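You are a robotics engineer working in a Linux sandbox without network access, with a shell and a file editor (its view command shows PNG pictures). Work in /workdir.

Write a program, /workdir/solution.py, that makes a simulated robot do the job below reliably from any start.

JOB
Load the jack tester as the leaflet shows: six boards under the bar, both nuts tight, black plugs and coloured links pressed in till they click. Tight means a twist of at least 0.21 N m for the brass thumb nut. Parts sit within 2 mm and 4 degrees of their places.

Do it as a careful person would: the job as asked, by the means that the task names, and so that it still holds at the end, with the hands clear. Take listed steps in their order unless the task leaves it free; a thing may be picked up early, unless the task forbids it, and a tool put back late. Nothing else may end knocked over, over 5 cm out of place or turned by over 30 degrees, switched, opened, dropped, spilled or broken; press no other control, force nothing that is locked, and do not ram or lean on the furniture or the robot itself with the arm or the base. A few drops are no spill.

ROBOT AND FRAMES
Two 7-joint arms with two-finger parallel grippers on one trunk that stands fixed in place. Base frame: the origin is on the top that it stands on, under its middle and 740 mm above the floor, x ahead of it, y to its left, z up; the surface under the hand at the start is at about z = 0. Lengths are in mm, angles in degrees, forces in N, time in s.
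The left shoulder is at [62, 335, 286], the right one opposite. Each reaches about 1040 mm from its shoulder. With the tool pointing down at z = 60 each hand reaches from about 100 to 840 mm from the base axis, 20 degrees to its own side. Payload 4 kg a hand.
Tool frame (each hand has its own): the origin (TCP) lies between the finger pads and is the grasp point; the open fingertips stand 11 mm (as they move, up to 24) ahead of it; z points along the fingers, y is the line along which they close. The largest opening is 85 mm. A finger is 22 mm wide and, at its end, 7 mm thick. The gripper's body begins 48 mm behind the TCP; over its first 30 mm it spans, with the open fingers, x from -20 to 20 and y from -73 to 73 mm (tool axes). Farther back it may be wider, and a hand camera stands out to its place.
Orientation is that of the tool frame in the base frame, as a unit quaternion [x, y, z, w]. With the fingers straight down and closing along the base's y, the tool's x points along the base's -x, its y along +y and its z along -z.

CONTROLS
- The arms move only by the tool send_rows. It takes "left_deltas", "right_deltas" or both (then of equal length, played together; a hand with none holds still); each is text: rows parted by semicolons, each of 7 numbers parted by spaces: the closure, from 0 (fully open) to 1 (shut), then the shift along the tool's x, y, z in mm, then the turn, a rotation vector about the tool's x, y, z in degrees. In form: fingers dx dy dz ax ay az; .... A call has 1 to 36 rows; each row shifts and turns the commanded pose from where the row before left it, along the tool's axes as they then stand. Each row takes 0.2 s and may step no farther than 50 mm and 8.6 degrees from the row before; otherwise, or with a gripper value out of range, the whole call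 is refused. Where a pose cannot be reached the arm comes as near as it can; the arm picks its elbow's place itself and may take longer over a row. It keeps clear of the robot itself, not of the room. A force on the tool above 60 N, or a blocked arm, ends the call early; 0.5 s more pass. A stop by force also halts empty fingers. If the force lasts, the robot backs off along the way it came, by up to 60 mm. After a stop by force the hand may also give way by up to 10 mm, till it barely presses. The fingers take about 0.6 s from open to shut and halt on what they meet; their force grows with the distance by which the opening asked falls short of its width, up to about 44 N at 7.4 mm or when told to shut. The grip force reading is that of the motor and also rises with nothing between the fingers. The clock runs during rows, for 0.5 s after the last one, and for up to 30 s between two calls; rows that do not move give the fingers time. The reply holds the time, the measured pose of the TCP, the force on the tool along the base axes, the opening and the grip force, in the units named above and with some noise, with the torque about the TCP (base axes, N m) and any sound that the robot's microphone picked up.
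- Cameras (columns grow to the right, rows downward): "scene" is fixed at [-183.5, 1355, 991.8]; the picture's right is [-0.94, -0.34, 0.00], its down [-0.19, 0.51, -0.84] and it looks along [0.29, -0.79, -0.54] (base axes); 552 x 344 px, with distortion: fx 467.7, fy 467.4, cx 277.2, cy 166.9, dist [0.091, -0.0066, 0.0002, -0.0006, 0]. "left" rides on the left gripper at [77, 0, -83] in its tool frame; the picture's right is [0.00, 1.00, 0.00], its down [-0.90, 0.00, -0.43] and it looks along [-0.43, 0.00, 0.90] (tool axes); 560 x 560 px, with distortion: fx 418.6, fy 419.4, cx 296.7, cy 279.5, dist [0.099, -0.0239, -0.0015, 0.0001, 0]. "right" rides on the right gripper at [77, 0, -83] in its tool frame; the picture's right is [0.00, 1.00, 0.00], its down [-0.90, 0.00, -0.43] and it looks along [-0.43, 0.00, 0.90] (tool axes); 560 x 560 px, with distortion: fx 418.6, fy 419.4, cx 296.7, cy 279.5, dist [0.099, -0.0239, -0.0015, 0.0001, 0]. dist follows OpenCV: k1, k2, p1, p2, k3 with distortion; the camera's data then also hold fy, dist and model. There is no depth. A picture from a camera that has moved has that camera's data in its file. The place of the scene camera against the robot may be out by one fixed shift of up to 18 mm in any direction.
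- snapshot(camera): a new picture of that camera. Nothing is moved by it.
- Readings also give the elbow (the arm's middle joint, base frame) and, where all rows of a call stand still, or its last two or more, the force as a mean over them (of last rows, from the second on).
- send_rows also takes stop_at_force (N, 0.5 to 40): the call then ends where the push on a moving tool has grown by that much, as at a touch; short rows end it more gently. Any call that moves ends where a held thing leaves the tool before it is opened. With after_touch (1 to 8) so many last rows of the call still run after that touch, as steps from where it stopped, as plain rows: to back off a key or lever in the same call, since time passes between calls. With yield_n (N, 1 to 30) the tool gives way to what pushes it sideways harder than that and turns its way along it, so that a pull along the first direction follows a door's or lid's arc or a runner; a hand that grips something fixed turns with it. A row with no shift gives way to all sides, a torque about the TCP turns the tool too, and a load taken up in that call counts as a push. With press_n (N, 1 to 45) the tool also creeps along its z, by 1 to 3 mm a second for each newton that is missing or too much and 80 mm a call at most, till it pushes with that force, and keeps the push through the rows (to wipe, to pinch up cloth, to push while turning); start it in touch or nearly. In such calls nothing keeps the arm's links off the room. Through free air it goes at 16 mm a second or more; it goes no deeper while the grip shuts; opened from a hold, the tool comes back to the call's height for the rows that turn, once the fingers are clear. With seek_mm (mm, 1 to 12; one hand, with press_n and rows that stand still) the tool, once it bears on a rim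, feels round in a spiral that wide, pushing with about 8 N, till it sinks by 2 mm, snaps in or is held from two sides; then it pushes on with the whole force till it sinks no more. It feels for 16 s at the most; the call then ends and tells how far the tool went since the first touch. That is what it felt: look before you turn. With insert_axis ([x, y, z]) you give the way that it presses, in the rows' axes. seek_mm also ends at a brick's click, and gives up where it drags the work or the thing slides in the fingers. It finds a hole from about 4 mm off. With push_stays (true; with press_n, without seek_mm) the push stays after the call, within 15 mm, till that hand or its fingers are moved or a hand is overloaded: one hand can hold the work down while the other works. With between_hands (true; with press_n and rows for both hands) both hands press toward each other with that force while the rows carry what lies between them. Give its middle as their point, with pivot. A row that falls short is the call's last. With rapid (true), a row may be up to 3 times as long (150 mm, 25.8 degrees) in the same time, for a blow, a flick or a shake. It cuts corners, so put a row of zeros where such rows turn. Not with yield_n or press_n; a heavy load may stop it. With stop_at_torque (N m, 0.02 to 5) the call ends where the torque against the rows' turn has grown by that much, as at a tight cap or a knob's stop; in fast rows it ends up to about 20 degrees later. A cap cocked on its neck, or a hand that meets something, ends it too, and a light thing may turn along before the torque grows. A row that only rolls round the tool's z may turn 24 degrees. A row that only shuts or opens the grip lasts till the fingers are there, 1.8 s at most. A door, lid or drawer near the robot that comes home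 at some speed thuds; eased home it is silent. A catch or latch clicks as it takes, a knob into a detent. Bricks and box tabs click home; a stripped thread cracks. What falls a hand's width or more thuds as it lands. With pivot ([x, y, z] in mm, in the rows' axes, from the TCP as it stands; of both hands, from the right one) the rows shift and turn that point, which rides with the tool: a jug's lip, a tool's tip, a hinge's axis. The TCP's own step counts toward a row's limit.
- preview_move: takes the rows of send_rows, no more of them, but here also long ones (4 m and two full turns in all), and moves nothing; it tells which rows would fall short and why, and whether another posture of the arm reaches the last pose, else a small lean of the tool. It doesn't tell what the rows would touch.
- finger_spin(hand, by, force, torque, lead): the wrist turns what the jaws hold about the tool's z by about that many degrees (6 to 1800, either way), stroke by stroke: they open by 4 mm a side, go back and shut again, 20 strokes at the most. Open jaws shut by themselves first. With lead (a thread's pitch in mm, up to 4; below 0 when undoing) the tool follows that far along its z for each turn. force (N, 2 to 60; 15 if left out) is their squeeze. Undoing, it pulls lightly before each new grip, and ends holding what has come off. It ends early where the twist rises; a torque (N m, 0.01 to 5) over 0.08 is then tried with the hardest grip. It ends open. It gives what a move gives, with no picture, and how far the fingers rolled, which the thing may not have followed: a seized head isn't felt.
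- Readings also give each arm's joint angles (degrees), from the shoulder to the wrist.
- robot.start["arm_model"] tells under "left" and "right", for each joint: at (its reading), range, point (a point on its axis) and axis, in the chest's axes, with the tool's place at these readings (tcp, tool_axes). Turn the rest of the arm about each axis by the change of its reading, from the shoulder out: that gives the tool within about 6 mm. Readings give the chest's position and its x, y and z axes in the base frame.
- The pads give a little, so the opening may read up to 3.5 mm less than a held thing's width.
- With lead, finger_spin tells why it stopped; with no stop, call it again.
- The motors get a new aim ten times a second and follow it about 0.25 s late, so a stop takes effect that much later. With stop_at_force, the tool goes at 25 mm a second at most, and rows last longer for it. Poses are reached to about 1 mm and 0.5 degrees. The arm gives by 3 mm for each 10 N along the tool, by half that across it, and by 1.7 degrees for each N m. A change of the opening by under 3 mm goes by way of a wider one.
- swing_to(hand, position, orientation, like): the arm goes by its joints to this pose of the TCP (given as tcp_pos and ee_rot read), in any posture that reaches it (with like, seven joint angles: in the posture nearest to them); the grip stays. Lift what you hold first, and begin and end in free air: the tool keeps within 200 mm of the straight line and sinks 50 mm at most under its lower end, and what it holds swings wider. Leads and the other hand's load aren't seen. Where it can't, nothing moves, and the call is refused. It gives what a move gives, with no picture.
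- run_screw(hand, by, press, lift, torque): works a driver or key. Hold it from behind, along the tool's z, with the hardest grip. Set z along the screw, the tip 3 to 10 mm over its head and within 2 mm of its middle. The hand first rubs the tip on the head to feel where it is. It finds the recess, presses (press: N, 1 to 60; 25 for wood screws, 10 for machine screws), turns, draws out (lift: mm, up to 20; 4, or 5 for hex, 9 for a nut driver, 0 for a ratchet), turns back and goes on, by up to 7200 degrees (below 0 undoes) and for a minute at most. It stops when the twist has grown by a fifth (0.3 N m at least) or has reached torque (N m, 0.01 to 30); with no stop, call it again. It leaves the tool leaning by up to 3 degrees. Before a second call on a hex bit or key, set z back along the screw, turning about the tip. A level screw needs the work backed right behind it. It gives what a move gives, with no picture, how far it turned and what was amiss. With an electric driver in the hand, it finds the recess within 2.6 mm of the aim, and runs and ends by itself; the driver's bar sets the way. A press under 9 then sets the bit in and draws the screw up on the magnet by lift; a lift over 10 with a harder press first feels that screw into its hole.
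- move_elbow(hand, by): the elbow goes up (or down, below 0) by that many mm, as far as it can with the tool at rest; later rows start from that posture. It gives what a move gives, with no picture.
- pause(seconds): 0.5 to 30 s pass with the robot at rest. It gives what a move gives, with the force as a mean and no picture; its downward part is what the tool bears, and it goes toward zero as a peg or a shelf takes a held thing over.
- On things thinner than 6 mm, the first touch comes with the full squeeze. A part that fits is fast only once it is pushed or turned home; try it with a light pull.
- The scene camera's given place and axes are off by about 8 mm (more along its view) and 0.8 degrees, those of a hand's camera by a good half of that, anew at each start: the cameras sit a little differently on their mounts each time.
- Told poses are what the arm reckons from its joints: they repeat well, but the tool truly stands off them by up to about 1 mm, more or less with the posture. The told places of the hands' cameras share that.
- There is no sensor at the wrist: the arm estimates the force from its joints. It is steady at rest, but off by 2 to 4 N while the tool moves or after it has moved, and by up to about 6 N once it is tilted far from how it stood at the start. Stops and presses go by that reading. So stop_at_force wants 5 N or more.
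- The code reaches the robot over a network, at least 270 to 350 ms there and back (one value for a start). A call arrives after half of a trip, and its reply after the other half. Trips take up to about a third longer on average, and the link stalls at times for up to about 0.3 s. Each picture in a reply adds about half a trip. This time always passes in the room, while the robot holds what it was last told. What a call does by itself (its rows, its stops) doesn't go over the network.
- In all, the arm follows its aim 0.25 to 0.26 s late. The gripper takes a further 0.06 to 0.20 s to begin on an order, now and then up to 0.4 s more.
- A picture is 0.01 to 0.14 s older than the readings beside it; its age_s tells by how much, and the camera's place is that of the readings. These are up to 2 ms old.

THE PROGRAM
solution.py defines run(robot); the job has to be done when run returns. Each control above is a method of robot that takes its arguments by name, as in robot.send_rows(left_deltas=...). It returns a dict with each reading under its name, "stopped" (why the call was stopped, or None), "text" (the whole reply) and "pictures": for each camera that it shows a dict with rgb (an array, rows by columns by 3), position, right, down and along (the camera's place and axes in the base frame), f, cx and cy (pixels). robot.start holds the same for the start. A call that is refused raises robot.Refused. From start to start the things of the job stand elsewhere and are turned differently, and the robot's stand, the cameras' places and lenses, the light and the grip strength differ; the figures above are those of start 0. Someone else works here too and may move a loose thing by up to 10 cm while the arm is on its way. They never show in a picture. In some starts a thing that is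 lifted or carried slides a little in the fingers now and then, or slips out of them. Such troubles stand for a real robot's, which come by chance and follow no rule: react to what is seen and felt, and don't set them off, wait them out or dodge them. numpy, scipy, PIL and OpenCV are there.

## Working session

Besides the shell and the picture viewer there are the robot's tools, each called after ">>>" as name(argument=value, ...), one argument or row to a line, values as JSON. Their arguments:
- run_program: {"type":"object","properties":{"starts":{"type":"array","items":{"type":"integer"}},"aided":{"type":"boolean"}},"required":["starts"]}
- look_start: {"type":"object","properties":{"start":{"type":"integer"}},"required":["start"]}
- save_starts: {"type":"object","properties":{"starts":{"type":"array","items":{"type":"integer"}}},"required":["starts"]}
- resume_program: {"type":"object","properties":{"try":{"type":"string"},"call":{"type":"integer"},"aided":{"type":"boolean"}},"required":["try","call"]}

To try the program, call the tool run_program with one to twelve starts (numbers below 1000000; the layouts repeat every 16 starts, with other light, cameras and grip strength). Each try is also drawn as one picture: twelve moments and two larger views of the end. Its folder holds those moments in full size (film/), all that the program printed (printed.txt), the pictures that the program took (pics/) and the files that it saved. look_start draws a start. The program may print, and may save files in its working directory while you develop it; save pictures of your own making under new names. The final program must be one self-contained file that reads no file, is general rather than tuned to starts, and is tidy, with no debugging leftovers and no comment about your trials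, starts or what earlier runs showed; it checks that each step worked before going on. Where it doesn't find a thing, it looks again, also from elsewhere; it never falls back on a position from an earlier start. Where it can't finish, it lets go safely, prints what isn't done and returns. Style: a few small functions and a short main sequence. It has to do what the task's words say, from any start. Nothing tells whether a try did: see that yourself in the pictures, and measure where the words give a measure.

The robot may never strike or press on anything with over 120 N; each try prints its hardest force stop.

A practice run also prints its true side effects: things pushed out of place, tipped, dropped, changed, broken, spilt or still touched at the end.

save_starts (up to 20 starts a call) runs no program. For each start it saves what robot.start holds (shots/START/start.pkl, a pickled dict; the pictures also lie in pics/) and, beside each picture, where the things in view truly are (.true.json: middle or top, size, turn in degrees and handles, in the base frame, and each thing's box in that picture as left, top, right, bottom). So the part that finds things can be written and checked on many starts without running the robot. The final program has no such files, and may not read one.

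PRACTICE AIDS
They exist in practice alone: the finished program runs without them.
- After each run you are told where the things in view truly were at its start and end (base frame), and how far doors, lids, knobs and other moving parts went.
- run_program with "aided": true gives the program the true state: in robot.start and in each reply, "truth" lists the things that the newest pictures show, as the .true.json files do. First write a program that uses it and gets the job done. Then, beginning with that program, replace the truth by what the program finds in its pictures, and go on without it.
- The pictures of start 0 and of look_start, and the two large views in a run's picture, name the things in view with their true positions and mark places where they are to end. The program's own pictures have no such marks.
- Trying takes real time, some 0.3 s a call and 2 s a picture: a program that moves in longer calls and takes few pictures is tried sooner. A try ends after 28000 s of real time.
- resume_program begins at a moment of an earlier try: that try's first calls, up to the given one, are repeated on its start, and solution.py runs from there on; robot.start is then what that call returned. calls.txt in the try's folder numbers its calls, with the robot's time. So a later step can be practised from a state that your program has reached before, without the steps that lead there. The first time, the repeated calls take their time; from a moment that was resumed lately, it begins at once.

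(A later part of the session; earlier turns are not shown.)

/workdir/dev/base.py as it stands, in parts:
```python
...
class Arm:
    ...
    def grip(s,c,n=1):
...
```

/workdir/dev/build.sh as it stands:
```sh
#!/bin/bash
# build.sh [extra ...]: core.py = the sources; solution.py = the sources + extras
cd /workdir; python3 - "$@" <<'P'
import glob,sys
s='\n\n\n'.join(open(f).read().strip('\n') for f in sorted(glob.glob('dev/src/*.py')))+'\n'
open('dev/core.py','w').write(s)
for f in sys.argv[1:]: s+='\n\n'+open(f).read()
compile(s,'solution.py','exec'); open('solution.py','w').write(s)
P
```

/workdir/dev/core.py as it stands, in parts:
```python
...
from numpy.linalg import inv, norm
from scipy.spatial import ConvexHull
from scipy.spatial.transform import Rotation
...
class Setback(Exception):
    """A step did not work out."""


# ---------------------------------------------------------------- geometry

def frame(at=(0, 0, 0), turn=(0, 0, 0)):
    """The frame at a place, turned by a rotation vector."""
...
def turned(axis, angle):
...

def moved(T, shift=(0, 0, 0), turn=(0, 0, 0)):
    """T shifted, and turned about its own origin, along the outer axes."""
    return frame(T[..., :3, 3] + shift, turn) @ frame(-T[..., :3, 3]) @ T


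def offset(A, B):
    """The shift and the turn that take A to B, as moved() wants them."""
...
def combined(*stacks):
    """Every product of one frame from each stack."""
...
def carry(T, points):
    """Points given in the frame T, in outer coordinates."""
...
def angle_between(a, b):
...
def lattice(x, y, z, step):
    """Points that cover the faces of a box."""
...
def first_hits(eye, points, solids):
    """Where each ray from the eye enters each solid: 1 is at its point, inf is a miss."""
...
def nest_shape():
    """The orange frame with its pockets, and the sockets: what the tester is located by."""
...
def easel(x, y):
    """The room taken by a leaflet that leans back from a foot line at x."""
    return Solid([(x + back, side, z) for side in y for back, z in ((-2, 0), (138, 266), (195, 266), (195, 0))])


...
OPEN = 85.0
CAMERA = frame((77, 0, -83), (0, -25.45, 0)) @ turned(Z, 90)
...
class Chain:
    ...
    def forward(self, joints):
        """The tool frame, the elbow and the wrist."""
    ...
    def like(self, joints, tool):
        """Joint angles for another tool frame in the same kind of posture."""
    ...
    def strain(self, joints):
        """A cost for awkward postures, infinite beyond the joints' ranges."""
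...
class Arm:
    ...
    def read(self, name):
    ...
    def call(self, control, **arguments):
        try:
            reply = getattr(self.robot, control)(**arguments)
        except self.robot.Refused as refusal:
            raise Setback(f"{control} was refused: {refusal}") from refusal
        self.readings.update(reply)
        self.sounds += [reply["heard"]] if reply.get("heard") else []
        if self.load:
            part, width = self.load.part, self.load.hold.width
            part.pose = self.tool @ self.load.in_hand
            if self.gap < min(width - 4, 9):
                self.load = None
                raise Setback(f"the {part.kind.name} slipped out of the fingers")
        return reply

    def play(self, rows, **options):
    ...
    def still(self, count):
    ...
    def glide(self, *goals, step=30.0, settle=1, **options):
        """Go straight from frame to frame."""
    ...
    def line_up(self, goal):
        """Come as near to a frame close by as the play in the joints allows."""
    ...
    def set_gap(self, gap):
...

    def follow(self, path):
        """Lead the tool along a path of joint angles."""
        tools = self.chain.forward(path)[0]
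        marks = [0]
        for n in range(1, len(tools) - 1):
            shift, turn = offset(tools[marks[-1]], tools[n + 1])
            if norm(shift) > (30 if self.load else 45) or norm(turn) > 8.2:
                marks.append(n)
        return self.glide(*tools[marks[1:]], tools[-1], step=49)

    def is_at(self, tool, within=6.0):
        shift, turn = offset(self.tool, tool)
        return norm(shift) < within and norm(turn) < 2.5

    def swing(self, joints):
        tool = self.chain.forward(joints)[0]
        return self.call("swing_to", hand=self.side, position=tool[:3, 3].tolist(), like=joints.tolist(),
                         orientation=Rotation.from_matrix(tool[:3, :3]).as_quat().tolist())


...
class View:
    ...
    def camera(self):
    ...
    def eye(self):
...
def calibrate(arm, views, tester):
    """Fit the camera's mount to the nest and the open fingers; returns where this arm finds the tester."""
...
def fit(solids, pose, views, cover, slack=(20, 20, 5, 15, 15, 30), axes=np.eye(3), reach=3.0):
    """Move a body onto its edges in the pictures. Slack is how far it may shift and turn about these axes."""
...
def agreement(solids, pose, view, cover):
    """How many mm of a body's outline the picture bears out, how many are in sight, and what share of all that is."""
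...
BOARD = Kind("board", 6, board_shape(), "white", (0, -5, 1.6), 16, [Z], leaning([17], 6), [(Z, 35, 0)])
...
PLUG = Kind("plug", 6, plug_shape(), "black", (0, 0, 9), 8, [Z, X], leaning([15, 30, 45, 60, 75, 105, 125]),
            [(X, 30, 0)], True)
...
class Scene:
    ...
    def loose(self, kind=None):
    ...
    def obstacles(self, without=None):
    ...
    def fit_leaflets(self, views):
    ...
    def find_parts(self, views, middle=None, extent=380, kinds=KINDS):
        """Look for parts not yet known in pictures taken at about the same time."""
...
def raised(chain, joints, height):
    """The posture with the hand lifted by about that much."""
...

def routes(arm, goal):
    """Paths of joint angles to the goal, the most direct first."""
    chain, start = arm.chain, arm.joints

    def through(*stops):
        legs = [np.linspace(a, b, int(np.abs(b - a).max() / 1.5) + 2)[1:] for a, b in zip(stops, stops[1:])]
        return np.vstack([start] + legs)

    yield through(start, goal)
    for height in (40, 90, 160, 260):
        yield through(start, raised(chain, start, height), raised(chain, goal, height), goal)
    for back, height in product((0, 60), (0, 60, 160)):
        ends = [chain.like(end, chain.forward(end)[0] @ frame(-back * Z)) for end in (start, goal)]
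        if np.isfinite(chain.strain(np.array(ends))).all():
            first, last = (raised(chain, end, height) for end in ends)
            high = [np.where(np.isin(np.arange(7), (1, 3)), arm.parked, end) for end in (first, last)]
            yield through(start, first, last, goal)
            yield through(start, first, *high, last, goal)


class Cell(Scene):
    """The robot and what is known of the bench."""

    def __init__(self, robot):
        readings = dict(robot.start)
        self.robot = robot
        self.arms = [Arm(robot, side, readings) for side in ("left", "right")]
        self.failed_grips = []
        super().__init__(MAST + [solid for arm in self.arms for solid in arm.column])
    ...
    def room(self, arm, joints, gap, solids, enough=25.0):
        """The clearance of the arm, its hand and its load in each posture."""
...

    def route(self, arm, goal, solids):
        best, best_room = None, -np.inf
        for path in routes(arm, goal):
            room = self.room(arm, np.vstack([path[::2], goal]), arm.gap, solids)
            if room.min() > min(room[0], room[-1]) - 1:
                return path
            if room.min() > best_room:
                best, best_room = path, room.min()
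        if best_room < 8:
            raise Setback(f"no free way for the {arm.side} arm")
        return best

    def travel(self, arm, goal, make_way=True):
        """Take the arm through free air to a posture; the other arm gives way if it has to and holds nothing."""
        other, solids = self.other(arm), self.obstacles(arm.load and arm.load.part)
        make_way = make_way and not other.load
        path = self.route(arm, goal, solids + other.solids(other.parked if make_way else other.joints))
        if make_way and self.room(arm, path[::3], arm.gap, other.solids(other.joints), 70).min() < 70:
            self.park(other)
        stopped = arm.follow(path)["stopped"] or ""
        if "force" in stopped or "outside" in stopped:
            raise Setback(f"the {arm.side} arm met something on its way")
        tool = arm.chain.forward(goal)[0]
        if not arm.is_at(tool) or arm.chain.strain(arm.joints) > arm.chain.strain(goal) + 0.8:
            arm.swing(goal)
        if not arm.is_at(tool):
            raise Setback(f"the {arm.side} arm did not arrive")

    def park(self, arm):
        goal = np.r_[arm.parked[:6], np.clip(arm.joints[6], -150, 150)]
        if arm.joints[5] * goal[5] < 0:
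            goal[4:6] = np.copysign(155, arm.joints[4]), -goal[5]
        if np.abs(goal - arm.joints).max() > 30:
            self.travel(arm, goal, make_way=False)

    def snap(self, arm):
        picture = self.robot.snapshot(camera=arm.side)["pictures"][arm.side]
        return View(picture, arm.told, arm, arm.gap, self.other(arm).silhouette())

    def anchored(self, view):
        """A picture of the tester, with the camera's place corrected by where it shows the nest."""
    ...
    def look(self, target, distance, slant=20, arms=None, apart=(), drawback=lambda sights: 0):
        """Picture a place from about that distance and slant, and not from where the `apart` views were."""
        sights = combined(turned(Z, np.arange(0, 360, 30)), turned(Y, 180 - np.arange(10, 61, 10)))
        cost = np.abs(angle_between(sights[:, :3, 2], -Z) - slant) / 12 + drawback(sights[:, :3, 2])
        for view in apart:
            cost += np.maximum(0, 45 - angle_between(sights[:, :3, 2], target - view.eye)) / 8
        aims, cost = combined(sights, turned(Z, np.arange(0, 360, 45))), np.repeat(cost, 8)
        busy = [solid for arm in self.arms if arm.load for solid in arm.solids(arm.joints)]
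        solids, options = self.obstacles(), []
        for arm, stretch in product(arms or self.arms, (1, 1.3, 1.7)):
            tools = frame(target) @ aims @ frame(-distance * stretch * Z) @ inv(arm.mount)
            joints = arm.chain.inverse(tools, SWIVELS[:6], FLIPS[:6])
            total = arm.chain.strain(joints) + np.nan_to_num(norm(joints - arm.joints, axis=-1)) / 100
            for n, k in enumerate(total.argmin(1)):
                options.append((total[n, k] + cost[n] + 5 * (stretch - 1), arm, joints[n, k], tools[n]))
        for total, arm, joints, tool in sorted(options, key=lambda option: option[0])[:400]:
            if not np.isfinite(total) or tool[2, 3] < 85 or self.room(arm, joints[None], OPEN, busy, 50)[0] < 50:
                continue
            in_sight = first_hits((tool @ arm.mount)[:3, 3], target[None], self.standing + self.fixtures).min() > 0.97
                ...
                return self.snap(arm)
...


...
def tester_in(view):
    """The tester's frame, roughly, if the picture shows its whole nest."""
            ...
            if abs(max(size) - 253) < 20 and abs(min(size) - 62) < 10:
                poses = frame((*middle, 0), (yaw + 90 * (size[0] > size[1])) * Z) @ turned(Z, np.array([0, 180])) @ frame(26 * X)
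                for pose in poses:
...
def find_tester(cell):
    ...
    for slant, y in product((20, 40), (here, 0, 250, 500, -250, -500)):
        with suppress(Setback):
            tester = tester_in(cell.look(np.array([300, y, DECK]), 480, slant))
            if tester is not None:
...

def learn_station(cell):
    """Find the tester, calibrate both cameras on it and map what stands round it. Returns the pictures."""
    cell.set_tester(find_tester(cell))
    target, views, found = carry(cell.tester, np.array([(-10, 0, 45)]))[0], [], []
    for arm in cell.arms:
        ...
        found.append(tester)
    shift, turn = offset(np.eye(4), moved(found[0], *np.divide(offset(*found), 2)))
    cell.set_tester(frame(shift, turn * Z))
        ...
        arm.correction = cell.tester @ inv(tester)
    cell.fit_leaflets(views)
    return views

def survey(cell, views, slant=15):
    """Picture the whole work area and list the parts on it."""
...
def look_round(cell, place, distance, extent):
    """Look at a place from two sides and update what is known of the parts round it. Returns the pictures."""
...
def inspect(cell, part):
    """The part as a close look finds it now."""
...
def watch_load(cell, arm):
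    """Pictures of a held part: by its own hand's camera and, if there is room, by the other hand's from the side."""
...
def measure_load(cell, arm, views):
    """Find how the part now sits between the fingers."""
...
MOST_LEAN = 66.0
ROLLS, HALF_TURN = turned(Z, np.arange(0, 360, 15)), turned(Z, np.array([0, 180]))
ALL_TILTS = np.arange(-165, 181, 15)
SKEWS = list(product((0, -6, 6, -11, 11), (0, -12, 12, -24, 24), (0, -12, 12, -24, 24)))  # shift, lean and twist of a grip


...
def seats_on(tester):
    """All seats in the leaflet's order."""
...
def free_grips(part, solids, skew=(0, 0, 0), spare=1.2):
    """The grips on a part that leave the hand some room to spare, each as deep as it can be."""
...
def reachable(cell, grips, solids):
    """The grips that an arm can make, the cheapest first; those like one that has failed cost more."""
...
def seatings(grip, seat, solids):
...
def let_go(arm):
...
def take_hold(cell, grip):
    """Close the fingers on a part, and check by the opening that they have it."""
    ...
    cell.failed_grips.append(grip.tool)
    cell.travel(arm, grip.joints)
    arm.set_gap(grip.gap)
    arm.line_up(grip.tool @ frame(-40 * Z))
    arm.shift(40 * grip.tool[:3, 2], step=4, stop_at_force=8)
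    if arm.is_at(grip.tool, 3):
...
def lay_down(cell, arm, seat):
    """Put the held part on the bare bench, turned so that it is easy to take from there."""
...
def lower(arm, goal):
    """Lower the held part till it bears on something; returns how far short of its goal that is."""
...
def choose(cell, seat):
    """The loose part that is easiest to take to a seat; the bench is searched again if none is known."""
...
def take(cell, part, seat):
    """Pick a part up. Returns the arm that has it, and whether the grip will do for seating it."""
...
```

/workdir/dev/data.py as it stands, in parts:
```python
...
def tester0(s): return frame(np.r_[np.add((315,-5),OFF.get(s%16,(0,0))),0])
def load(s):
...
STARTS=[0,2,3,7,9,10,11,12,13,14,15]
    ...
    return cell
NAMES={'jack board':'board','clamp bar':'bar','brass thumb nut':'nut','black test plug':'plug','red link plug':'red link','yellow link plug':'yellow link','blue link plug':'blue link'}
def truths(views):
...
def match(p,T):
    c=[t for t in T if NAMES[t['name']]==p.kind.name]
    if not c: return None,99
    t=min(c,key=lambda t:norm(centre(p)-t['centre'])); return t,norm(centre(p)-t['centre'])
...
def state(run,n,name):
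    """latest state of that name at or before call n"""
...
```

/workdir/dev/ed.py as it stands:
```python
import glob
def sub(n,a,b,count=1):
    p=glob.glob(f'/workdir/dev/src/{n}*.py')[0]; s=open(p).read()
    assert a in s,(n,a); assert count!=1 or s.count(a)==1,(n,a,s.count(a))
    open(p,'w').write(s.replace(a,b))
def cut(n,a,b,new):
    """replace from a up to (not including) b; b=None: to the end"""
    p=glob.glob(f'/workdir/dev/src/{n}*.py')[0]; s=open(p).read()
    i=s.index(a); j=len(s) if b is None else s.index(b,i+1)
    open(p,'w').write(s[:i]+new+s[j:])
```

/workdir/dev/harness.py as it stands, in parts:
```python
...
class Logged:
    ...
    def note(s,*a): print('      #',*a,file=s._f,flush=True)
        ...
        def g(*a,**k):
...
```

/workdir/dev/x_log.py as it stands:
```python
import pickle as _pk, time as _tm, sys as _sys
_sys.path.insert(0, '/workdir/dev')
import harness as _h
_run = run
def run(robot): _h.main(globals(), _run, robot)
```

```bash
cd /workdir/dev; python3 - <<'E'
from ed import *
cut(65,"                poses = frame((*middle, 0)","    return None",'''                poses = combined(frame((*middle, 0), (yaw + 90 * (size[0] > size[1])) * Z), HALF_TURN,
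                                 frame(lattice((26, 26), (-16, 16), (0, 0), 8)))
                poses = [fit(nest, pose, [view], [], (20, 20, 0.01, 0.01, 0.01, 5), reach=5) for pose in poses]
                best = max(poses, key=lambda pose: agreement(nest, pose, view, [])[0])
                borne, length, _ = agreement(nest[-6:], fit(nest, best, [view], [], (9, 9, 20, 1, 1, 2)), view, [])
                if borne > 0.25 * length:
                    return best
''')
cut(65,"    target, views, found = carry","    shift, turn = offset(np.eye(4), moved(found",'''    views, found = [], []
    for arm in cell.arms:
        tester, own = learn_camera(cell, arm, found[0] if found else cell.tester)
        views += own
        found.append(tester)
''')
sub(65,"def learn_station(cell):",'''def learn_camera(cell, arm, guess):
    """Calibrate one camera. Returns where it finds the tester, and its pictures."""
    target = carry(guess, np.array([(-10, 0, 45)]))[0]
    for slant in (30, 40, 20):
        views = []
        for _ in range(3):
            views.append(cell.look(target, 240, slant, [arm], views))
        for shift in (0 * Y, -9 * Y, 9 * Y, -7 * X, 7 * X):
            arm.mount = CAMERA
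            tester = calibrate(arm, views, moved(guess, shift))
            borne, length, _ = np.array([agreement(nest_shape(), tester, view, []) for view in views]).T
            if (borne > 0.65 * length).all():
                return tester, views
    raise Setback(f"the {arm.side} camera could not be calibrated")


def learn_station(cell):''')
sub(70,"ROLLS, HALF_TURN = turned(Z, np.arange(0, 360, 15)), turned(Z, np.array([0, 180]))\n","")
sub(10,"def moved(T,",'''ROLLS, HALF_TURN = turned(Z, np.arange(0, 360, 15)), turned(Z, np.array([0, 180]))


def moved(T,''')
sub(10,"from scipy.spatial import ConvexHull","from scipy.sparse.csgraph import dijkstra\nfrom scipy.spatial import ConvexHull")
sub(20,"((-2, 0), (138, 266), (195, 266), (195, 0))","((-4, 0), (131, 274), (200, 274), (200, 0))")
cut(60,"def routes(arm, goal):","class Cell(",'''def waypoints(arm, start, goal, scattered):
    """Postures that a route may lead through: the two ends, some above and behind them, and some at random."""
    chain, stops = arm.chain, [start, goal]
    for end in (start, goal):
        back = chain.like(end, chain.forward(end)[0] @ frame(-70 * Z))
        lifted = [raised(chain, end, height) for height in (45, 100, 170, 260)]
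        stops += lifted + [back, np.where(np.isin(np.arange(7), (1, 3)), arm.parked, lifted[1])]
    random = np.random.default_rng(scattered)
    between = start + (goal - start) * random.choice((0, 0.5, 1), (scattered, 1))
    spread = random.normal((0, -20, 0, -10, 0, 0, 0), (35, 20, 25, 25, 25, 30, 30), (scattered, 7))
    stops = np.vstack([stops, between + spread * random.uniform(0.2, 1.3, (scattered, 1))])
    return stops[np.r_[True, True, np.isfinite(chain.strain(stops[2:]))]]


''')
cut(60,"    def route(self","    def park(self",'''    def route(self, arm, goal, solids):
        """The postures of a short way to the goal that keeps clear of the solids, or None."""
        ends = np.array([arm.joints, goal])
        at_ends = self.room(arm, ends, arm.gap, solids)

        def is_free(a, b):
            path = np.linspace(a, b, int(np.abs(b - a).max() / 2.5) + 2)
            wanted = np.minimum(20, (at_ends - 1.5 + 0.6 * np.abs(path[:, None] - ends).max(-1)).min(1))
            return all((self.room(arm, path[n::4], arm.gap, solids) > wanted[n::4]).all() for n in range(min(4, len(path))))

        for scattered in (0, 60) if at_ends[1] > 0 else ():
            stops = waypoints(arm, *ends, scattered)
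            stops = np.vstack([ends, stops[2:][self.room(arm, stops[2:], arm.gap, solids) > 20]])
            lengths, checked = np.abs((stops[:, None] - stops) * (1.5, 1.5, 1, 1, 1, 1, 0.7)).max(-1) + 25, set()
            while len(checked) < 300:
                total, onward = dijkstra(lengths, indices=1, return_predecessors=True)
                if np.isinf(total[0]):
                    break
                way = [0]
                while way[-1] != 1:
                    a, b = way[-1], onward[way[-1]]
                    fresh = (a, b) not in checked
                    checked.add((a, b))
                    if fresh and not is_free(stops[a], stops[b]):
                        lengths[a, b] = lengths[b, a] = np.inf
                        break
                    way.append(b)
                else:
                    return stops[way[1:]]
        return None

    def travel(self, arm, goal, make_way=True):
        """Take the arm through free air to a posture; the other arm gives way if it has to and holds nothing."""
        other, solids = self.other(arm), self.obstacles(arm.load and arm.load.part)
        if make_way and not other.load:
            if self.room(arm, np.linspace(arm.joints, goal, 12)[2:], arm.gap, other.solids(other.joints), 50).min() < 50:
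                self.park(other)
        stops = self.route(arm, goal, solids + other.solids(other.joints))
        if stops is None and make_way and not other.load:
            self.park(other)
            stops = self.route(arm, goal, solids + other.solids(other.joints))
        if stops is None:
            raise NoWay(f"no free way for the {arm.side} arm")
        for stop in stops:
            arm.swing(stop)

''')
cut(60,"        if np.abs(goal - arm.joints).max() > 30:","    def snap(",'''        if np.abs(goal - arm.joints).max() > 30:
            with suppress(NoWay):
                self.travel(arm, goal, make_way=False)

''')
cut(60,"        for total, arm, joints, tool in sorted(options",None,'''        tries = 0
        for total, arm, joints, tool in sorted(options, key=lambda option: option[0])[:400]:
            if not np.isfinite(total) or tool[2, 3] < 85 or self.room(arm, joints[None], OPEN, busy, 60)[0] < 60:
                continue
            in_sight = first_hits((tool @ arm.mount)[:3, 3], target[None], self.standing + self.fixtures).min() > 0.97
            if in_sight and tries < 6 and self.room(arm, joints[None], OPEN, solids)[0] > 22:
                tries += 1
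                with suppress(NoWay):
                    self.travel(arm, joints)
                    return self.snap(arm)
        raise NoWay("no place to look from")
''')
sub(10,'''    """A step did not work out."""
''','''    """A step did not work out."""


class NoWay(Setback):
    """An arm cannot get to where it should go."""
''')
cut(30,"    def follow(self, path):","    def is_at(","")
cut(30,"    def swing(self, joints):",None,'''    def swing(self, goal):
        """Go to a posture with all joints turning evenly."""
        change = np.abs(goal - self.joints)
        for joints in np.linspace(self.joints, goal, int(max(change[0] / 70, change[:6].max() / 110)) + 2)[1:]:
            tool = self.chain.forward(joints)[0]
            if change[:6].max() < 15 and change[6] < 60:
                reply = self.glide(tool, step=20)
            else:
                reply = self.call("swing_to", hand=self.side, position=tool[:3, 3].tolist(), like=joints.tolist(),
                                  orientation=Rotation.from_matrix(tool[:3, :3]).as_quat().tolist())
            if reply["stopped"] or not self.is_at(tool):
                raise Setback(f"the {self.side} arm did not arrive: {reply['stopped']}")
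''')
sub(30,'raise Setback(f"{control} was refused','raise NoWay(f"{control} was refused')
sub(65,"    with suppress(Setback):\n        views.append(cell.look(part.middle, distance, 55","    with suppress(NoWay):\n        views.append(cell.look(part.middle, distance, 55")
sub(65,"    cell.fit_leaflets(views)\n    cell.find_parts(views[::-1])","    if len(views) > 8:\n        cell.fit_leaflets(views)\n    cell.find_parts(views[::-1])")
sub(80,"    cell.travel(arm, grip.joints)\n    arm.set_gap(grip.gap)\n","    arm.set_gap(grip.gap)\n    cell.travel(arm, grip.joints)\n")
E
./build.sh dev/x_log.py; cat > t_route.py <<'E'
from data import *
for run,n in (('010_start4',65),('010_start10',142),('010_start11',281),('010_start5',334),('010_start7',1030),('010_start12',345)):
    cell=state(run,n,'fill' if '12' not in run else 'lay_down')[0]
    for a in cell.arms:
        o=cell.other(a); t=time.time()
        goal=np.r_[a.parked[:6],np.clip(a.joints[6],-150,150)]
        r=cell.route(a,goal,cell.obstacles(a.load and a.load.part)+o.solids(o.joints))
        print(run,a.side,None if r is None else len(r),'%.1f s'%(time.time()-t),end=' | ')
    print()
E
python3 t_route.py; python3 - <<'E'
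from data import *
for s in STARTS:
    c=load(s); T=[tester_in(v) for v in c.views[:1]]; print(s,*[None if t is None else (t-tester0(s))[:2,3] for t in T],end='; ')
E
```

```text
010_start4 left 3 0.3 s | 010_start4 right 1 0.0 s | 
010_start10 left 1 0.0 s | 010_start10 right None 0.2 s | 
010_start11 left 1 0.0 s | 010_start11 right 2 0.1 s | 
010_start5 left 2 0.2 s | 010_start5 right 1 0.0 s | 
010_start7 left 2 0.2 s | 010_start7 right 1 0.0 s | 
010_start12 left 2 0.1 s | 010_start12 right 1 0.0 s | 
0 [ 2.07 -0.64]; 2 [7.69 2.9 ]; 3 [3.08 0.35]; 7 [1.42 0.12]; 9 [2.21 5.08]; 10 [-8.74 -3.17]; 11 [6.98 4.15]; 12 [-1.32 -2.28]; 13 [-7.34  0.63]; 14 [ 2.52 -4.08]; 15 [2.67 3.12]; 
```

```bash
cd /workdir/dev; cat > x_exp.py <<'E'
import os
def stuck(cell, rel, mode):
    P = carry(cell.tester, np.array([rel], float))[0]
    look_round(cell, P + 15 * Z, 170, 60)
    part = min(cell.loose(PLUG), key=lambda p: norm(p.pose[:3, 3] - P)); solids = cell.obstacles(part)
    note('plug', part.pose[:3, 3], part.pose[:3, 2])
    grips = reachable(cell, free_grips(part, solids), solids)
    want = X if mode == 'slidex' else Y
    grip = min(grips, key=lambda g: g.cost + angle_between(g.tool[:3, 2], -part.pose[:3, 2]) / 3 - 5 * abs(g.tool[:3, 1] @ want))
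    take_hold(cell, grip); arm = grip.arm; T0 = arm.tool; up = part.pose[:3, 2]; base = carry(part.pose, np.array([[0, 0, -8.]]))[0]
    def log(tag):
        v = cell.snap(arm); t = min((t for t in v.truth if t['name'] == 'black test plug'), key=lambda t: norm(t['centre'] - P))
        note('LOG', tag, arm.tool[:3, 3] - T0[:3, 3], 'F', arm.read('force'), 'gap', arm.gap, 'plug', np.subtract(t['centre'], part.pose[:3, 3]).round())
        return t['centre'][2] - P[2] > 16 or arm.gap < 5
    about = lambda h, turn: frame(base + h * up, turn) @ frame(-base) @ T0
    for k in range(1, 13):
        h = 2.5 * k
        if mode == 'slow': arm.shift(2.5 * up, step=0.5, settle=5)
        elif mode == 'twist': arm.glide(about(h - 2, 50 * up), about(h - 0.6, -50 * up), about(h, 0 * up), settle=2)
        elif mode == 'rock': arm.glide(*[about(h - 2.5 + 2.5 * a / 360, 7 * turned(Z, a)[:3, 0]) for a in range(0, 361, 45)], about(h, 0 * Z), settle=2)
        elif mode == 'slidex': arm.glide(moved(T0, 1.5 * k * X + k * Z), step=0.5, settle=2)
        elif mode == 'tip': arm.glide(about(0.6 * h, 5 * k * Y), step=1, settle=2)
        elif mode == 'tipx': arm.glide(about(0.6 * h, 5 * k * X), step=1, settle=2)
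        if log(f'{mode}{k}') or norm(arm.read('force')) > 48: break
    let_go(arm)

def trial(cell, seat):
    survey(cell, [])
    part = inspect(cell, choose(cell, seat)); arm, _ = take(cell, part, seat); grip = arm.load
    _, goal, joints = seatings(grip, seat, cell.obstacles(part))[0]
    cell.travel(arm, joints); measure_load(cell, arm, watch_load(cell, arm))
    offs = ((1.3, 0, 0), (0, 1.5, 0), (0, 0, 4), (-2, 1, 0), (1, -2.5, 2), (3, 0, 0))
    for mode, (x, y, yaw) in product(('wiggle', 'seek'), offs):
        arm.line_up(moved(goal, (x, y, seat.height), yaw * Z) @ inv(grip.in_hand)); arm.sounds = []
        h = lower(arm, goal); R = arm.tool[:3, :3]
        if mode == 'wiggle':
            T = arm.tool
            path = [moved(T, 1.5 * turned(Z, a)[:3, 0] - (1 + a / 180) * Z, 1.5 * np.sin(np.radians(1.5 * a)) * Z) for a in range(0, 720, 45)]
            r = arm.glide(*path, moved(T, -5 * Z), settle=2)
        else:
            r = arm.play(arm.still(2), press_n=10 if seat.kind is BOARD else 24, seek_mm=3, insert_axis=(-R[2]).tolist())
        note('LOG', mode, (x, y, yaw), 'h %.1f ->' % h, np.concatenate(offset(goal, part.pose)), 'F', arm.read('force'), arm.sounds, r['stopped'])
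        arm.shift((seat.height + 12) * Z, step=2)
        measure_load(cell, arm, [cell.anchored(cell.snap(a)) for a in cell.arms])
    lay_down(cell, arm, seat)

def run(robot):
    s = int(os.getcwd().split('start')[-1]); cell = Cell(robot); learn_station(cell); seats = seats_on(cell.tester)
    if s % 16 == 14: stuck(cell, (5, -298, 25), ['slow', 'twist', 'rock', 'slidex', 'tip', 'tipx'][s // 16])
    elif s == 11: stuck(cell, (-55, -298, 25), 'slow')
    elif s == 10: stuck(cell, (-98, -277, 24), 'slow')
    elif s in (4, 8): trial(cell, seats[2])
    else: trial(cell, seats[-2])
E
./build.sh dev/x_exp.py dev/x_log.py
```

```text
(no output)
```

>>> run_program(
  starts=[14,30,46,78,94,11,4,3],
  aided=true,
)

```text
start 14: the program crashed; ended at 54 s after 23 calls; force stops 0; side effects: none; picture: runs/011_start14/film.png
truly, at the start (base frame, mm): jack board middle [172.0, 901.0, 9.0], turned 77.0 degrees; jack board middle [127.0, 660.0, 9.0], turned -70.0 degrees; jack board middle [438.0, 887.0, 9.0], turned -175.0 degrees; jack board middle [141.0, 725.0, 9.0], turned 116.0 degrees; jack board middle [464.0, 734.0, 9.0], turned -1.0 degrees; jack board middle [295.0, 750.0, 15.0], turned -14.0 degrees; clamp bar middle [455.0, 495.0, 21.0], turned -90.0 degrees; brass thumb nut middle [209.0, 219.0, 11.0], turned -16.0 degrees; brass thumb nut middle [267.0, 159.0, 8.0], turned -113.0 degrees; black test plug middle [165.0, 559.0, 7.0], turned 84.0 degrees; black test plug middle [462.0, 251.0, 7.0], turned -62.0 degrees; black test plug middle [443.0, 122.0, 7.0], turned -63.0 degrees; black test plug middle [320.0, 197.0, 25.0], turned -100.0 degrees; red link plug middle [105.0, 439.0, 20.0], turned -158.0 degrees; yellow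 link plug middle [128.0, 251.0, 20.0], turned -103.0 degrees; blue link plug middle [404.0, 488.0, 20.0], turned 63.0 degrees
truly, at the end (base frame, mm): jack board middle [172.0, 901.0, 9.0], turned 77.0 degrees; jack board middle [127.0, 660.0, 9.0], turned -70.0 degrees; jack board middle [438.0, 887.0, 9.0], turned -175.0 degrees; jack board middle [141.0, 725.0, 9.0], turned 116.0 degrees; jack board middle [464.0, 734.0, 9.0], turned -1.0 degrees; jack board middle [295.0, 750.0, 15.0], turned -14.0 degrees; clamp bar middle [455.0, 495.0, 21.0], turned -90.0 degrees; brass thumb nut middle [209.0, 219.0, 11.0], turned -16.0 degrees; brass thumb nut middle [267.0, 159.0, 8.0], turned -113.0 degrees; black test plug middle [165.0, 559.0, 7.0], turned 84.0 degrees; black test plug middle [462.0, 251.0, 7.0], turned -62.0 degrees; black test plug middle [382.0, 318.0, 7.0], turned 97.0 degrees; black test plug middle [443.0, 122.0, 7.0], turned -63.0 degrees; black test plug middle [320.0, 197.0, 25.0], turned -100.0 degrees; red link plug middle [105.0, 439.0, 20.0], turned -158.0 degrees; yellow link plug middle [128.0, 251.0, 20.0], turned -103.0 degrees
Traceback (most recent call last):
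  File "solution.py", line 1811, in run
    def run(robot): _h.main(globals(), _run, robot)
                    ~~~~~~~^^^^^^^^^^^^^^^^^^^^^^^^
  File "/workdir/dev/harness.py", line 88, in main
    try: run(r)
         ~~~^^^
  File "solution.py", line 1800, in run
    if s % 16 == 14: stuck(cell, (5, -298, 25), ['slow', 'twist', 'rock', 'slidex', 'tip', 'tipx'][s // 16])
                     ~~~~~^^^^^^^^^^^^^^^^^^^^^^^^^^^^^^^^^^^^^^^^^^^^^^^^^^^^^^^^^^^^^^^^^^^^^^^^^^^^^^^^^^
  File "solution.py", line 1756, in stuck
    part = min(cell.loose(PLUG), key=lambda p: norm(p.pose[:3, 3] - P)); solids = cell.obstacles(part)
ValueError: min() iterable argument is empty

start 30: the program crashed; ended at 57 s after 24 calls; force stops 0; side effects: none; picture: runs/011_start30/film.png
truly, at the start (base frame, mm): jack board middle [172.0, 901.0, 9.0], turned 77.0 degrees; jack board middle [127.0, 660.0, 9.0], turned -70.0 degrees; jack board middle [438.0, 887.0, 9.0], turned -175.0 degrees; jack board middle [141.0, 725.0, 9.0], turned 116.0 degrees; jack board middle [464.0, 734.0, 9.0], turned -1.0 degrees; jack board middle [295.0, 750.0, 15.0], turned -14.0 degrees; clamp bar middle [455.0, 495.0, 21.0], turned -90.0 degrees; brass thumb nut middle [209.0, 219.0, 11.0], turned -16.0 degrees; brass thumb nut middle [267.0, 159.0, 8.0], turned -113.0 degrees; black test plug middle [165.0, 559.0, 7.0], turned 84.0 degrees; black test plug middle [63.0, 223.0, 7.0], turned -38.0 degrees; black test plug middle [462.0, 251.0, 7.0], turned -62.0 degrees; black test plug middle [382.0, 318.0, 7.0], turned 97.0 degrees; black test plug middle [443.0, 122.0, 7.0], turned -63.0 degrees; black test plug middle [320.0, 197.0, 25.0], turned -100.0 degrees;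 yellow link plug middle [128.0, 251.0, 20.0], turned -103.0 degrees
truly, at the end (base frame, mm): jack board middle [172.0, 901.0, 9.0], turned 77.0 degrees; jack board middle [438.0, 887.0, 9.0], turned -175.0 degrees; jack board middle [464.0, 734.0, 9.0], turned -1.0 degrees; jack board middle [295.0, 750.0, 15.0], turned -14.0 degrees; clamp bar middle [455.0, 495.0, 21.0], turned -90.0 degrees; brass thumb nut middle [209.0, 219.0, 11.0], turned -16.0 degrees; brass thumb nut middle [267.0, 159.0, 8.0], turned -113.0 degrees; black test plug middle [165.0, 559.0, 7.0], turned 84.0 degrees; black test plug middle [63.0, 223.0, 7.0], turned -38.0 degrees; black test plug middle [462.0, 251.0, 7.0], turned -62.0 degrees; black test plug middle [382.0, 318.0, 7.0], turned 97.0 degrees; black test plug middle [443.0, 122.0, 7.0], turned -63.0 degrees; black test plug middle [320.0, 197.0, 25.0], turned -100.0 degrees; yellow link plug middle [128.0, 251.0, 20.0], turned -103.0 degrees; blue link plug middle [404.0, 488.0, 20.0], turned 63.0 degrees; long black pawl middle [319.0, 112.0, 19.0], turned -50.0 degrees
Traceback (most recent call last):
  File "solution.py", line 1811, in run
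    def run(robot): _h.main(globals(), _run, robot)
                    ~~~~~~~^^^^^^^^^^^^^^^^^^^^^^^^
  File "/workdir/dev/harness.py", line 88, in main
    try: run(r)
         ~~~^^^
  File "solution.py", line 1800, in run
    if s % 16 == 14: stuck(cell, (5, -298, 25), ['slow', 'twist', 'rock', 'slidex', 'tip', 'tipx'][s // 16])
                     ~~~~~^^^^^^^^^^^^^^^^^^^^^^^^^^^^^^^^^^^^^^^^^^^^^^^^^^^^^^^^^^^^^^^^^^^^^^^^^^^^^^^^^^
  File "solution.py", line 1756, in stuck
    part = min(cell.loose(PLUG), key=lambda p: norm(p.pose[:3, 3] - P)); solids = cell.obstacles(part)
ValueError: min() iterable argument is empty

start 46: the program crashed; ended at 69 s after 30 calls; force stops 0; side effects: none; picture: runs/011_start46/film.png
truly, at the start (base frame, mm): jack board middle [172.0, 901.0, 9.0], turned 77.0 degrees; jack board middle [126.0, 660.0, 9.0], turned -70.0 degrees; jack board middle [438.0, 887.0, 9.0], turned -175.0 degrees; jack board middle [140.0, 725.0, 9.0], turned 116.0 degrees; jack board middle [464.0, 735.0, 9.0], turned 0.0 degrees; jack board middle [295.0, 750.0, 15.0], turned -14.0 degrees; clamp bar middle [455.0, 495.0, 21.0], turned -90.0 degrees; brass thumb nut middle [267.0, 159.0, 8.0], turned -113.0 degrees; black test plug middle [164.0, 559.0, 7.0], turned 84.0 degrees; black test plug middle [462.0, 251.0, 7.0], turned -62.0 degrees; black test plug middle [443.0, 122.0, 7.0], turned -63.0 degrees; black test plug middle [320.0, 197.0, 25.0], turned -100.0 degrees; blue link plug middle [404.0, 488.0, 20.0], turned 63.0 degrees; red crank handle middle [315.0, -23.0, 24.0], turned -90.0 degrees; black push rivet middle [370.0, 19.0, 12.0], turned -90.0 degrees; black push rivet middle [370.0, -23.0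, 12.0], turned -90.0 degrees
truly, at the end (base frame, mm): jack board middle [172.0, 901.0, 9.0], turned 77.0 degrees; jack board middle [126.0, 660.0, 9.0], turned -70.0 degrees; jack board middle [438.0, 887.0, 9.0], turned -175.0 degrees; jack board middle [140.0, 725.0, 9.0], turned 116.0 degrees; jack board middle [464.0, 735.0, 9.0], turned 0.0 degrees; jack board middle [295.0, 750.0, 15.0], turned -14.0 degrees; clamp bar middle [455.0, 495.0, 21.0], turned -90.0 degrees; brass thumb nut middle [209.0, 219.0, 11.0], turned -16.0 degrees; brass thumb nut middle [267.0, 159.0, 8.0], turned -113.0 degrees; black test plug middle [164.0, 559.0, 7.0], turned 84.0 degrees; black test plug middle [63.0, 223.0, 7.0], turned -38.0 degrees; black test plug middle [462.0, 251.0, 7.0], turned -62.0 degrees; black test plug middle [382.0, 318.0, 7.0], turned 97.0 degrees; black test plug middle [443.0, 122.0, 7.0], turned -63.0 degrees; black test plug middle [320.0, 197.0, 25.0], turned -100.0 degrees; red link plug middle [105.0, 439.0, 20.0], turned -158.0 degrees
Traceback (most recent call last):
  File "solution.py", line 1811, in run
    def run(robot): _h.main(globals(), _run, robot)
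                    ~~~~~~~^^^^^^^^^^^^^^^^^^^^^^^^
  File "/workdir/dev/harness.py", line 88, in main
    try: run(r)
         ~~~^^^
  File "solution.py", line 1800, in run
    if s % 16 == 14: stuck(cell, (5, -298, 25), ['slow', 'twist', 'rock', 'slidex', 'tip', 'tipx'][s // 16])
                     ~~~~~^^^^^^^^^^^^^^^^^^^^^^^^^^^^^^^^^^^^^^^^^^^^^^^^^^^^^^^^^^^^^^^^^^^^^^^^^^^^^^^^^^
  File "solution.py", line 1756, in stuck
    part = min(cell.loose(PLUG), key=lambda p: norm(p.pose[:3, 3] - P)); solids = cell.obstacles(part)
ValueError: min() iterable argument is empty

start 78: the program crashed; ended at 65 s after 26 calls; force stops 0; side effects: none; picture: runs/011_start78/film.png
truly, at the start (base frame, mm): jack board middle [172.0, 901.0, 9.0], turned 77.0 degrees; jack board middle [127.0, 660.0, 9.0], turned -70.0 degrees; jack board middle [438.0, 887.0, 9.0], turned -175.0 degrees; jack board middle [141.0, 725.0, 9.0], turned 116.0 degrees; jack board middle [464.0, 734.0, 9.0], turned -1.0 degrees; jack board middle [295.0, 750.0, 15.0], turned -14.0 degrees; clamp bar middle [455.0, 495.0, 21.0], turned -90.0 degrees; brass thumb nut middle [209.0, 219.0, 11.0], turned -16.0 degrees; brass thumb nut middle [267.0, 159.0, 8.0], turned -113.0 degrees; black test plug middle [165.0, 559.0, 7.0], turned 84.0 degrees; black test plug middle [63.0, 223.0, 7.0], turned -38.0 degrees; black test plug middle [462.0, 251.0, 7.0], turned -62.0 degrees; black test plug middle [382.0, 318.0, 7.0], turned 97.0 degrees; black test plug middle [443.0, 122.0, 7.0], turned -63.0 degrees; black test plug middle [320.0, 197.0, 25.0], turned -100.0 degrees; yellow link plug middle [128.0, 251.0, 20.0], turned -103.0 degrees
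truly, at the end (base frame, mm): jack board middle [172.0, 901.0, 9.0], turned 77.0 degrees; jack board middle [127.0, 660.0, 9.0], turned -70.0 degrees; jack board middle [438.0, 887.0, 9.0], turned -175.0 degrees; jack board middle [141.0, 725.0, 9.0], turned 116.0 degrees; jack board middle [464.0, 734.0, 9.0], turned -1.0 degrees; jack board middle [295.0, 750.0, 15.0], turned -14.0 degrees; clamp bar middle [455.0, 495.0, 21.0], turned -90.0 degrees; brass thumb nut middle [209.0, 219.0, 11.0], turned -16.0 degrees; brass thumb nut middle [267.0, 159.0, 8.0], turned -113.0 degrees; black test plug middle [165.0, 559.0, 7.0], turned 84.0 degrees; black test plug middle [63.0, 223.0, 7.0], turned -38.0 degrees; black test plug middle [462.0, 251.0, 7.0], turned -62.0 degrees; black test plug middle [382.0, 318.0, 7.0], turned 97.0 degrees; black test plug middle [443.0, 122.0, 7.0], turned -63.0 degrees; black test plug middle [320.0, 197.0, 25.0], turned -100.0 degrees; yellow link plug middle [128.0, 251.0, 20.0], turned -103.0 degrees
Traceback (most recent call last):
  File "solution.py", line 1811, in run
    def run(robot): _h.main(globals(), _run, robot)
                    ~~~~~~~^^^^^^^^^^^^^^^^^^^^^^^^
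  File "/workdir/dev/harness.py", line 88, in main
    try: run(r)
         ~~~^^^
  File "solution.py", line 1800, in run
    if s % 16 == 14: stuck(cell, (5, -298, 25), ['slow', 'twist', 'rock', 'slidex', 'tip', 'tipx'][s // 16])
                     ~~~~~^^^^^^^^^^^^^^^^^^^^^^^^^^^^^^^^^^^^^^^^^^^^^^^^^^^^^^^^^^^^^^^^^^^^^^^^^^^^^^^^^^
  File "solution.py", line 1756, in stuck
    part = min(cell.loose(PLUG), key=lambda p: norm(p.pose[:3, 3] - P)); solids = cell.obstacles(part)
ValueError: min() iterable argument is empty

start 94: the program crashed; ended at 61 s after 24 calls; force stops 0; side effects: none; picture: runs/011_start94/film.png
truly, at the start (base frame, mm): jack board middle [172.0, 901.0, 9.0], turned 77.0 degrees; jack board middle [127.0, 660.0, 9.0], turned -70.0 degrees; jack board middle [438.0, 887.0, 9.0], turned -175.0 degrees; jack board middle [141.0, 725.0, 9.0], turned 116.0 degrees; jack board middle [464.0, 734.0, 9.0], turned -1.0 degrees; jack board middle [295.0, 750.0, 15.0], turned -14.0 degrees; clamp bar middle [455.0, 495.0, 21.0], turned -90.0 degrees; brass thumb nut middle [209.0, 219.0, 11.0], turned -16.0 degrees; brass thumb nut middle [267.0, 159.0, 8.0], turned -113.0 degrees; black test plug middle [165.0, 559.0, 7.0], turned 84.0 degrees; black test plug middle [462.0, 251.0, 7.0], turned -62.0 degrees; black test plug middle [443.0, 122.0, 7.0], turned -63.0 degrees; black test plug middle [320.0, 197.0, 25.0], turned -100.0 degrees; red link plug middle [105.0, 439.0, 20.0], turned -158.0 degrees; yellow link plug middle [128.0, 251.0, 20.0], turned -103.0 degrees; blue link plug middle [404.0, 488.0, 20.0], turned 63.0 degrees
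truly, at the end (base frame, mm): jack board middle [172.0, 901.0, 9.0], turned 77.0 degrees; jack board middle [127.0, 660.0, 9.0], turned -70.0 degrees; jack board middle [438.0, 887.0, 9.0], turned -175.0 degrees; jack board middle [141.0, 725.0, 9.0], turned 116.0 degrees; jack board middle [464.0, 734.0, 9.0], turned -1.0 degrees; jack board middle [295.0, 750.0, 15.0], turned -14.0 degrees; clamp bar middle [455.0, 495.0, 21.0], turned -90.0 degrees; brass thumb nut middle [209.0, 219.0, 11.0], turned -16.0 degrees; brass thumb nut middle [267.0, 159.0, 8.0], turned -113.0 degrees; black test plug middle [165.0, 559.0, 7.0], turned 84.0 degrees; black test plug middle [462.0, 251.0, 7.0], turned -62.0 degrees; black test plug middle [382.0, 318.0, 7.0], turned 97.0 degrees; black test plug middle [443.0, 122.0, 7.0], turned -63.0 degrees; black test plug middle [320.0, 197.0, 25.0], turned -100.0 degrees; red link plug middle [105.0, 439.0, 20.0], turned -158.0 degrees; yellow link plug middle [128.0, 251.0, 20.0], turned -103.0 degrees
Traceback (most recent call last):
  File "solution.py", line 1811, in run
    def run(robot): _h.main(globals(), _run, robot)
                    ~~~~~~~^^^^^^^^^^^^^^^^^^^^^^^^
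  File "/workdir/dev/harness.py", line 88, in main
    try: run(r)
         ~~~^^^
  File "solution.py", line 1800, in run
    if s % 16 == 14: stuck(cell, (5, -298, 25), ['slow', 'twist', 'rock', 'slidex', 'tip', 'tipx'][s // 16])
                     ~~~~~^^^^^^^^^^^^^^^^^^^^^^^^^^^^^^^^^^^^^^^^^^^^^^^^^^^^^^^^^^^^^^^^^^^^^^^^^^^^^^^^^^
  File "solution.py", line 1756, in stuck
    part = min(cell.loose(PLUG), key=lambda p: norm(p.pose[:3, 3] - P)); solids = cell.obstacles(part)
ValueError: min() iterable argument is empty

start 11: the program ran to its end; ended at 118 s after 56 calls; force stops 0; side effects: none; picture: runs/011_start11/film.png
truly, at the start (base frame, mm): jack board middle [401.0, 620.0, 14.0], turned -72.0 degrees; jack board middle [329.0, 486.0, 14.0], turned -92.0 degrees; jack board middle [325.0, 697.0, 9.0], turned 152.0 degrees; jack board middle [182.0, 363.0, 9.0], turned 140.0 degrees; jack board middle [90.0, 646.0, 9.0], turned -130.0 degrees; jack board middle [111.0, 488.0, 9.0], turned -101.0 degrees; clamp bar middle [485.0, 133.0, 7.0], turned -89.0 degrees; brass thumb nut middle [442.0, -60.0, 8.0], turned -80.0 degrees; brass thumb nut middle [175.0, -16.0, 8.0], turned -135.0 degrees; black test plug middle [225.0, 189.0, 7.0], turned -159.0 degrees; black test plug middle [260.0, -3.0, 25.0], turned 80.0 degrees; black test plug middle [278.0, 115.0, 7.0], turned 112.0 degrees; black test plug middle [442.0, 126.0, 6.0], turned 51.0 degrees; black test plug middle [414.0, 258.0, 8.0], turned 56.0 degrees; red link plug middle [194.0, 61.0, 7.0], turned 108.0 degrees; yellow link plug middle [155.0, 191.0, 20.0], turned -140.0 degrees
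truly, at the end (base frame, mm): jack board middle [182.0, 363.0, 9.0], turned 140.0 degrees; jack board middle [90.0, 646.0, 9.0], turned -130.0 degrees; jack board middle [111.0, 488.0, 9.0], turned -101.0 degrees; clamp bar middle [485.0, 133.0, 7.0], turned -89.0 degrees; brass thumb nut middle [442.0, -60.0, 8.0], turned -80.0 degrees; brass thumb nut middle [175.0, -16.0, 8.0], turned -135.0 degrees; black test plug middle [225.0, 189.0, 7.0], turned -159.0 degrees; black test plug middle [270.0, -3.0, 27.0], turned 81.0 degrees; black test plug middle [278.0, 115.0, 7.0], turned 112.0 degrees; black test plug middle [442.0, 126.0, 6.0], turned 51.0 degrees; black test plug middle [414.0, 258.0, 8.0], turned 56.0 degrees; red link plug middle [194.0, 61.0, 7.0], turned 108.0 degrees; yellow link plug middle [155.0, 191.0, 20.0], turned -140.0 degrees; steel axle middle [260.0, -97.0, 22.0], turned -90.0 degrees; long black pawl middle [319.0, -88.0, 19.0], turned -50.0 degrees; steel axle middle [260.0, -139.0, 22.0], turned -90.0 degrees
real 81 s, cpu 4 s

start 4: the program ran to its end; ended at 400 s after 171 calls; force stops 0; side effects: none; picture: runs/011_start4/film.png
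truly, at the start (base frame, mm): jack board middle [126.0, 191.0, 9.0], turned 23.0 degrees; jack board middle [252.0, 307.0, 9.0], turned -180.0 degrees; jack board middle [284.0, 149.0, 15.0], turned 176.0 degrees; jack board middle [192.0, -4.0, 9.0], turned 115.0 degrees; jack board middle [422.0, 46.0, 12.0], turned 159.0 degrees; jack board middle [480.0, 110.0, 9.0], turned 171.0 degrees; clamp bar middle [483.0, -160.0, 12.0], turned 88.0 degrees; brass thumb nut middle [192.0, -359.0, 8.0], turned -131.0 degrees; brass thumb nut middle [443.0, -381.0, 8.0], turned -133.0 degrees; black test plug middle [209.0, -88.0, 7.0], turned -103.0 degrees; black test plug middle [177.0, -445.0, 7.0], turned 85.0 degrees; black test plug middle [296.0, -286.0, 14.0], turned -31.0 degrees; black test plug middle [442.0, -302.0, 6.0], turned -168.0 degrees; black test plug middle [130.0, -134.0, 7.0], turned -10.0 degrees; black test plug middle [544.0, -359.0, 7.0], turned -130.0 degrees; yellow link plug middle [409.0, -481.0, 15.0], turned 49.0 degrees
truly, at the end (base frame, mm): jack board middle [126.0, 191.0, 9.0], turned 23.0 degrees; jack board middle [135.0, 76.0, 9.0], turned -179.0 degrees; jack board middle [284.0, 149.0, 15.0], turned 176.0 degrees; jack board middle [192.0, -4.0, 9.0], turned 115.0 degrees; jack board middle [422.0, 46.0, 12.0], turned 159.0 degrees; jack board middle [480.0, 110.0, 9.0], turned 171.0 degrees; clamp bar middle [483.0, -160.0, 12.0], turned 88.0 degrees; brass thumb nut middle [192.0, -359.0, 8.0], turned -131.0 degrees; brass thumb nut middle [443.0, -381.0, 8.0], turned -133.0 degrees; black test plug middle [209.0, -88.0, 7.0], turned -103.0 degrees; black test plug middle [177.0, -445.0, 7.0], turned 85.0 degrees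; black test plug middle [296.0, -286.0, 14.0], turned -31.0 degrees; black test plug middle [442.0, -302.0, 6.0], turned -168.0 degrees; black test plug middle [130.0, -134.0, 7.0], turned -10.0 degrees; black test plug middle [544.0, -359.0, 7.0], turned -130.0 degrees; red link plug middle [166.0, -302.0, 20.0], turned 122.0 degrees
real 460 s, cpu 17 s

start 3: the program ran to its end; ended at 349 s after 157 calls; force stops 0; side effects: none; picture: runs/011_start3/film.png
truly, at the start (base frame, mm): jack board middle [367.0, 367.0, 9.0], turned 149.0 degrees; jack board middle [442.0, 347.0, 9.0], turned -3.0 degrees; jack board middle [282.0, 254.0, 15.0], turned 23.0 degrees; jack board middle [174.0, 150.0, 9.0], turned 161.0 degrees; jack board middle [358.0, 237.0, 15.0], turned 136.0 degrees; jack board middle [444.0, 197.0, 9.0], turned -53.0 degrees; clamp bar middle [455.0, -5.0, 21.0], turned -90.0 degrees; brass thumb nut middle [427.0, -336.0, 8.0], turned -110.0 degrees; brass thumb nut middle [459.0, -260.0, 8.0], turned 142.0 degrees; black test plug middle [511.0, -201.0, 7.0], turned -138.0 degrees; black test plug middle [127.0, -52.0, 7.0], turned 147.0 degrees; black test plug middle [263.0, -187.0, 18.0], turned 89.0 degrees; black test plug middle [368.0, -187.0, 14.0], turned -65.0 degrees; black test plug middle [202.0, -103.0, 7.0], turned -32.0 degrees; red link plug middle [75.0, -109.0, 20.0], turned -22.0 degrees; yellow link plug middle [201.0, 69.0, 20.0], turned 156.0 degrees
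truly, at the end (base frame, mm): jack board middle [442.0, 347.0, 9.0], turned -3.0 degrees; jack board middle [174.0, 150.0, 9.0], turned 161.0 degrees; jack board middle [358.0, 237.0, 15.0], turned 136.0 degrees; jack board middle [444.0, 197.0, 9.0], turned -53.0 degrees; clamp bar middle [455.0, -5.0, 21.0], turned -90.0 degrees; brass thumb nut middle [427.0, -336.0, 8.0], turned -110.0 degrees; brass thumb nut middle [459.0, -260.0, 8.0], turned 142.0 degrees; black test plug middle [511.0, -201.0, 7.0], turned -138.0 degrees; black test plug middle [127.0, -52.0, 7.0], turned 147.0 degrees; black test plug middle [368.0, -187.0, 14.0], turned -65.0 degrees; black test plug middle [202.0, -103.0, 7.0], turned -32.0 degrees; red link plug middle [75.0, -109.0, 20.0], turned -22.0 degrees; yellow link plug middle [156.0, 55.0, 20.0], turned -180.0 degrees; blue link plug middle [408.0, -65.0, 20.0], turned 7.0 degrees; lot ticket middle [278.0, 802.0, 49.0], turned -90.0 degrees; leaflet middle [587.0, 84.0, 133.0], turned -89.0 degrees
real 360 s, cpu 16 s
```

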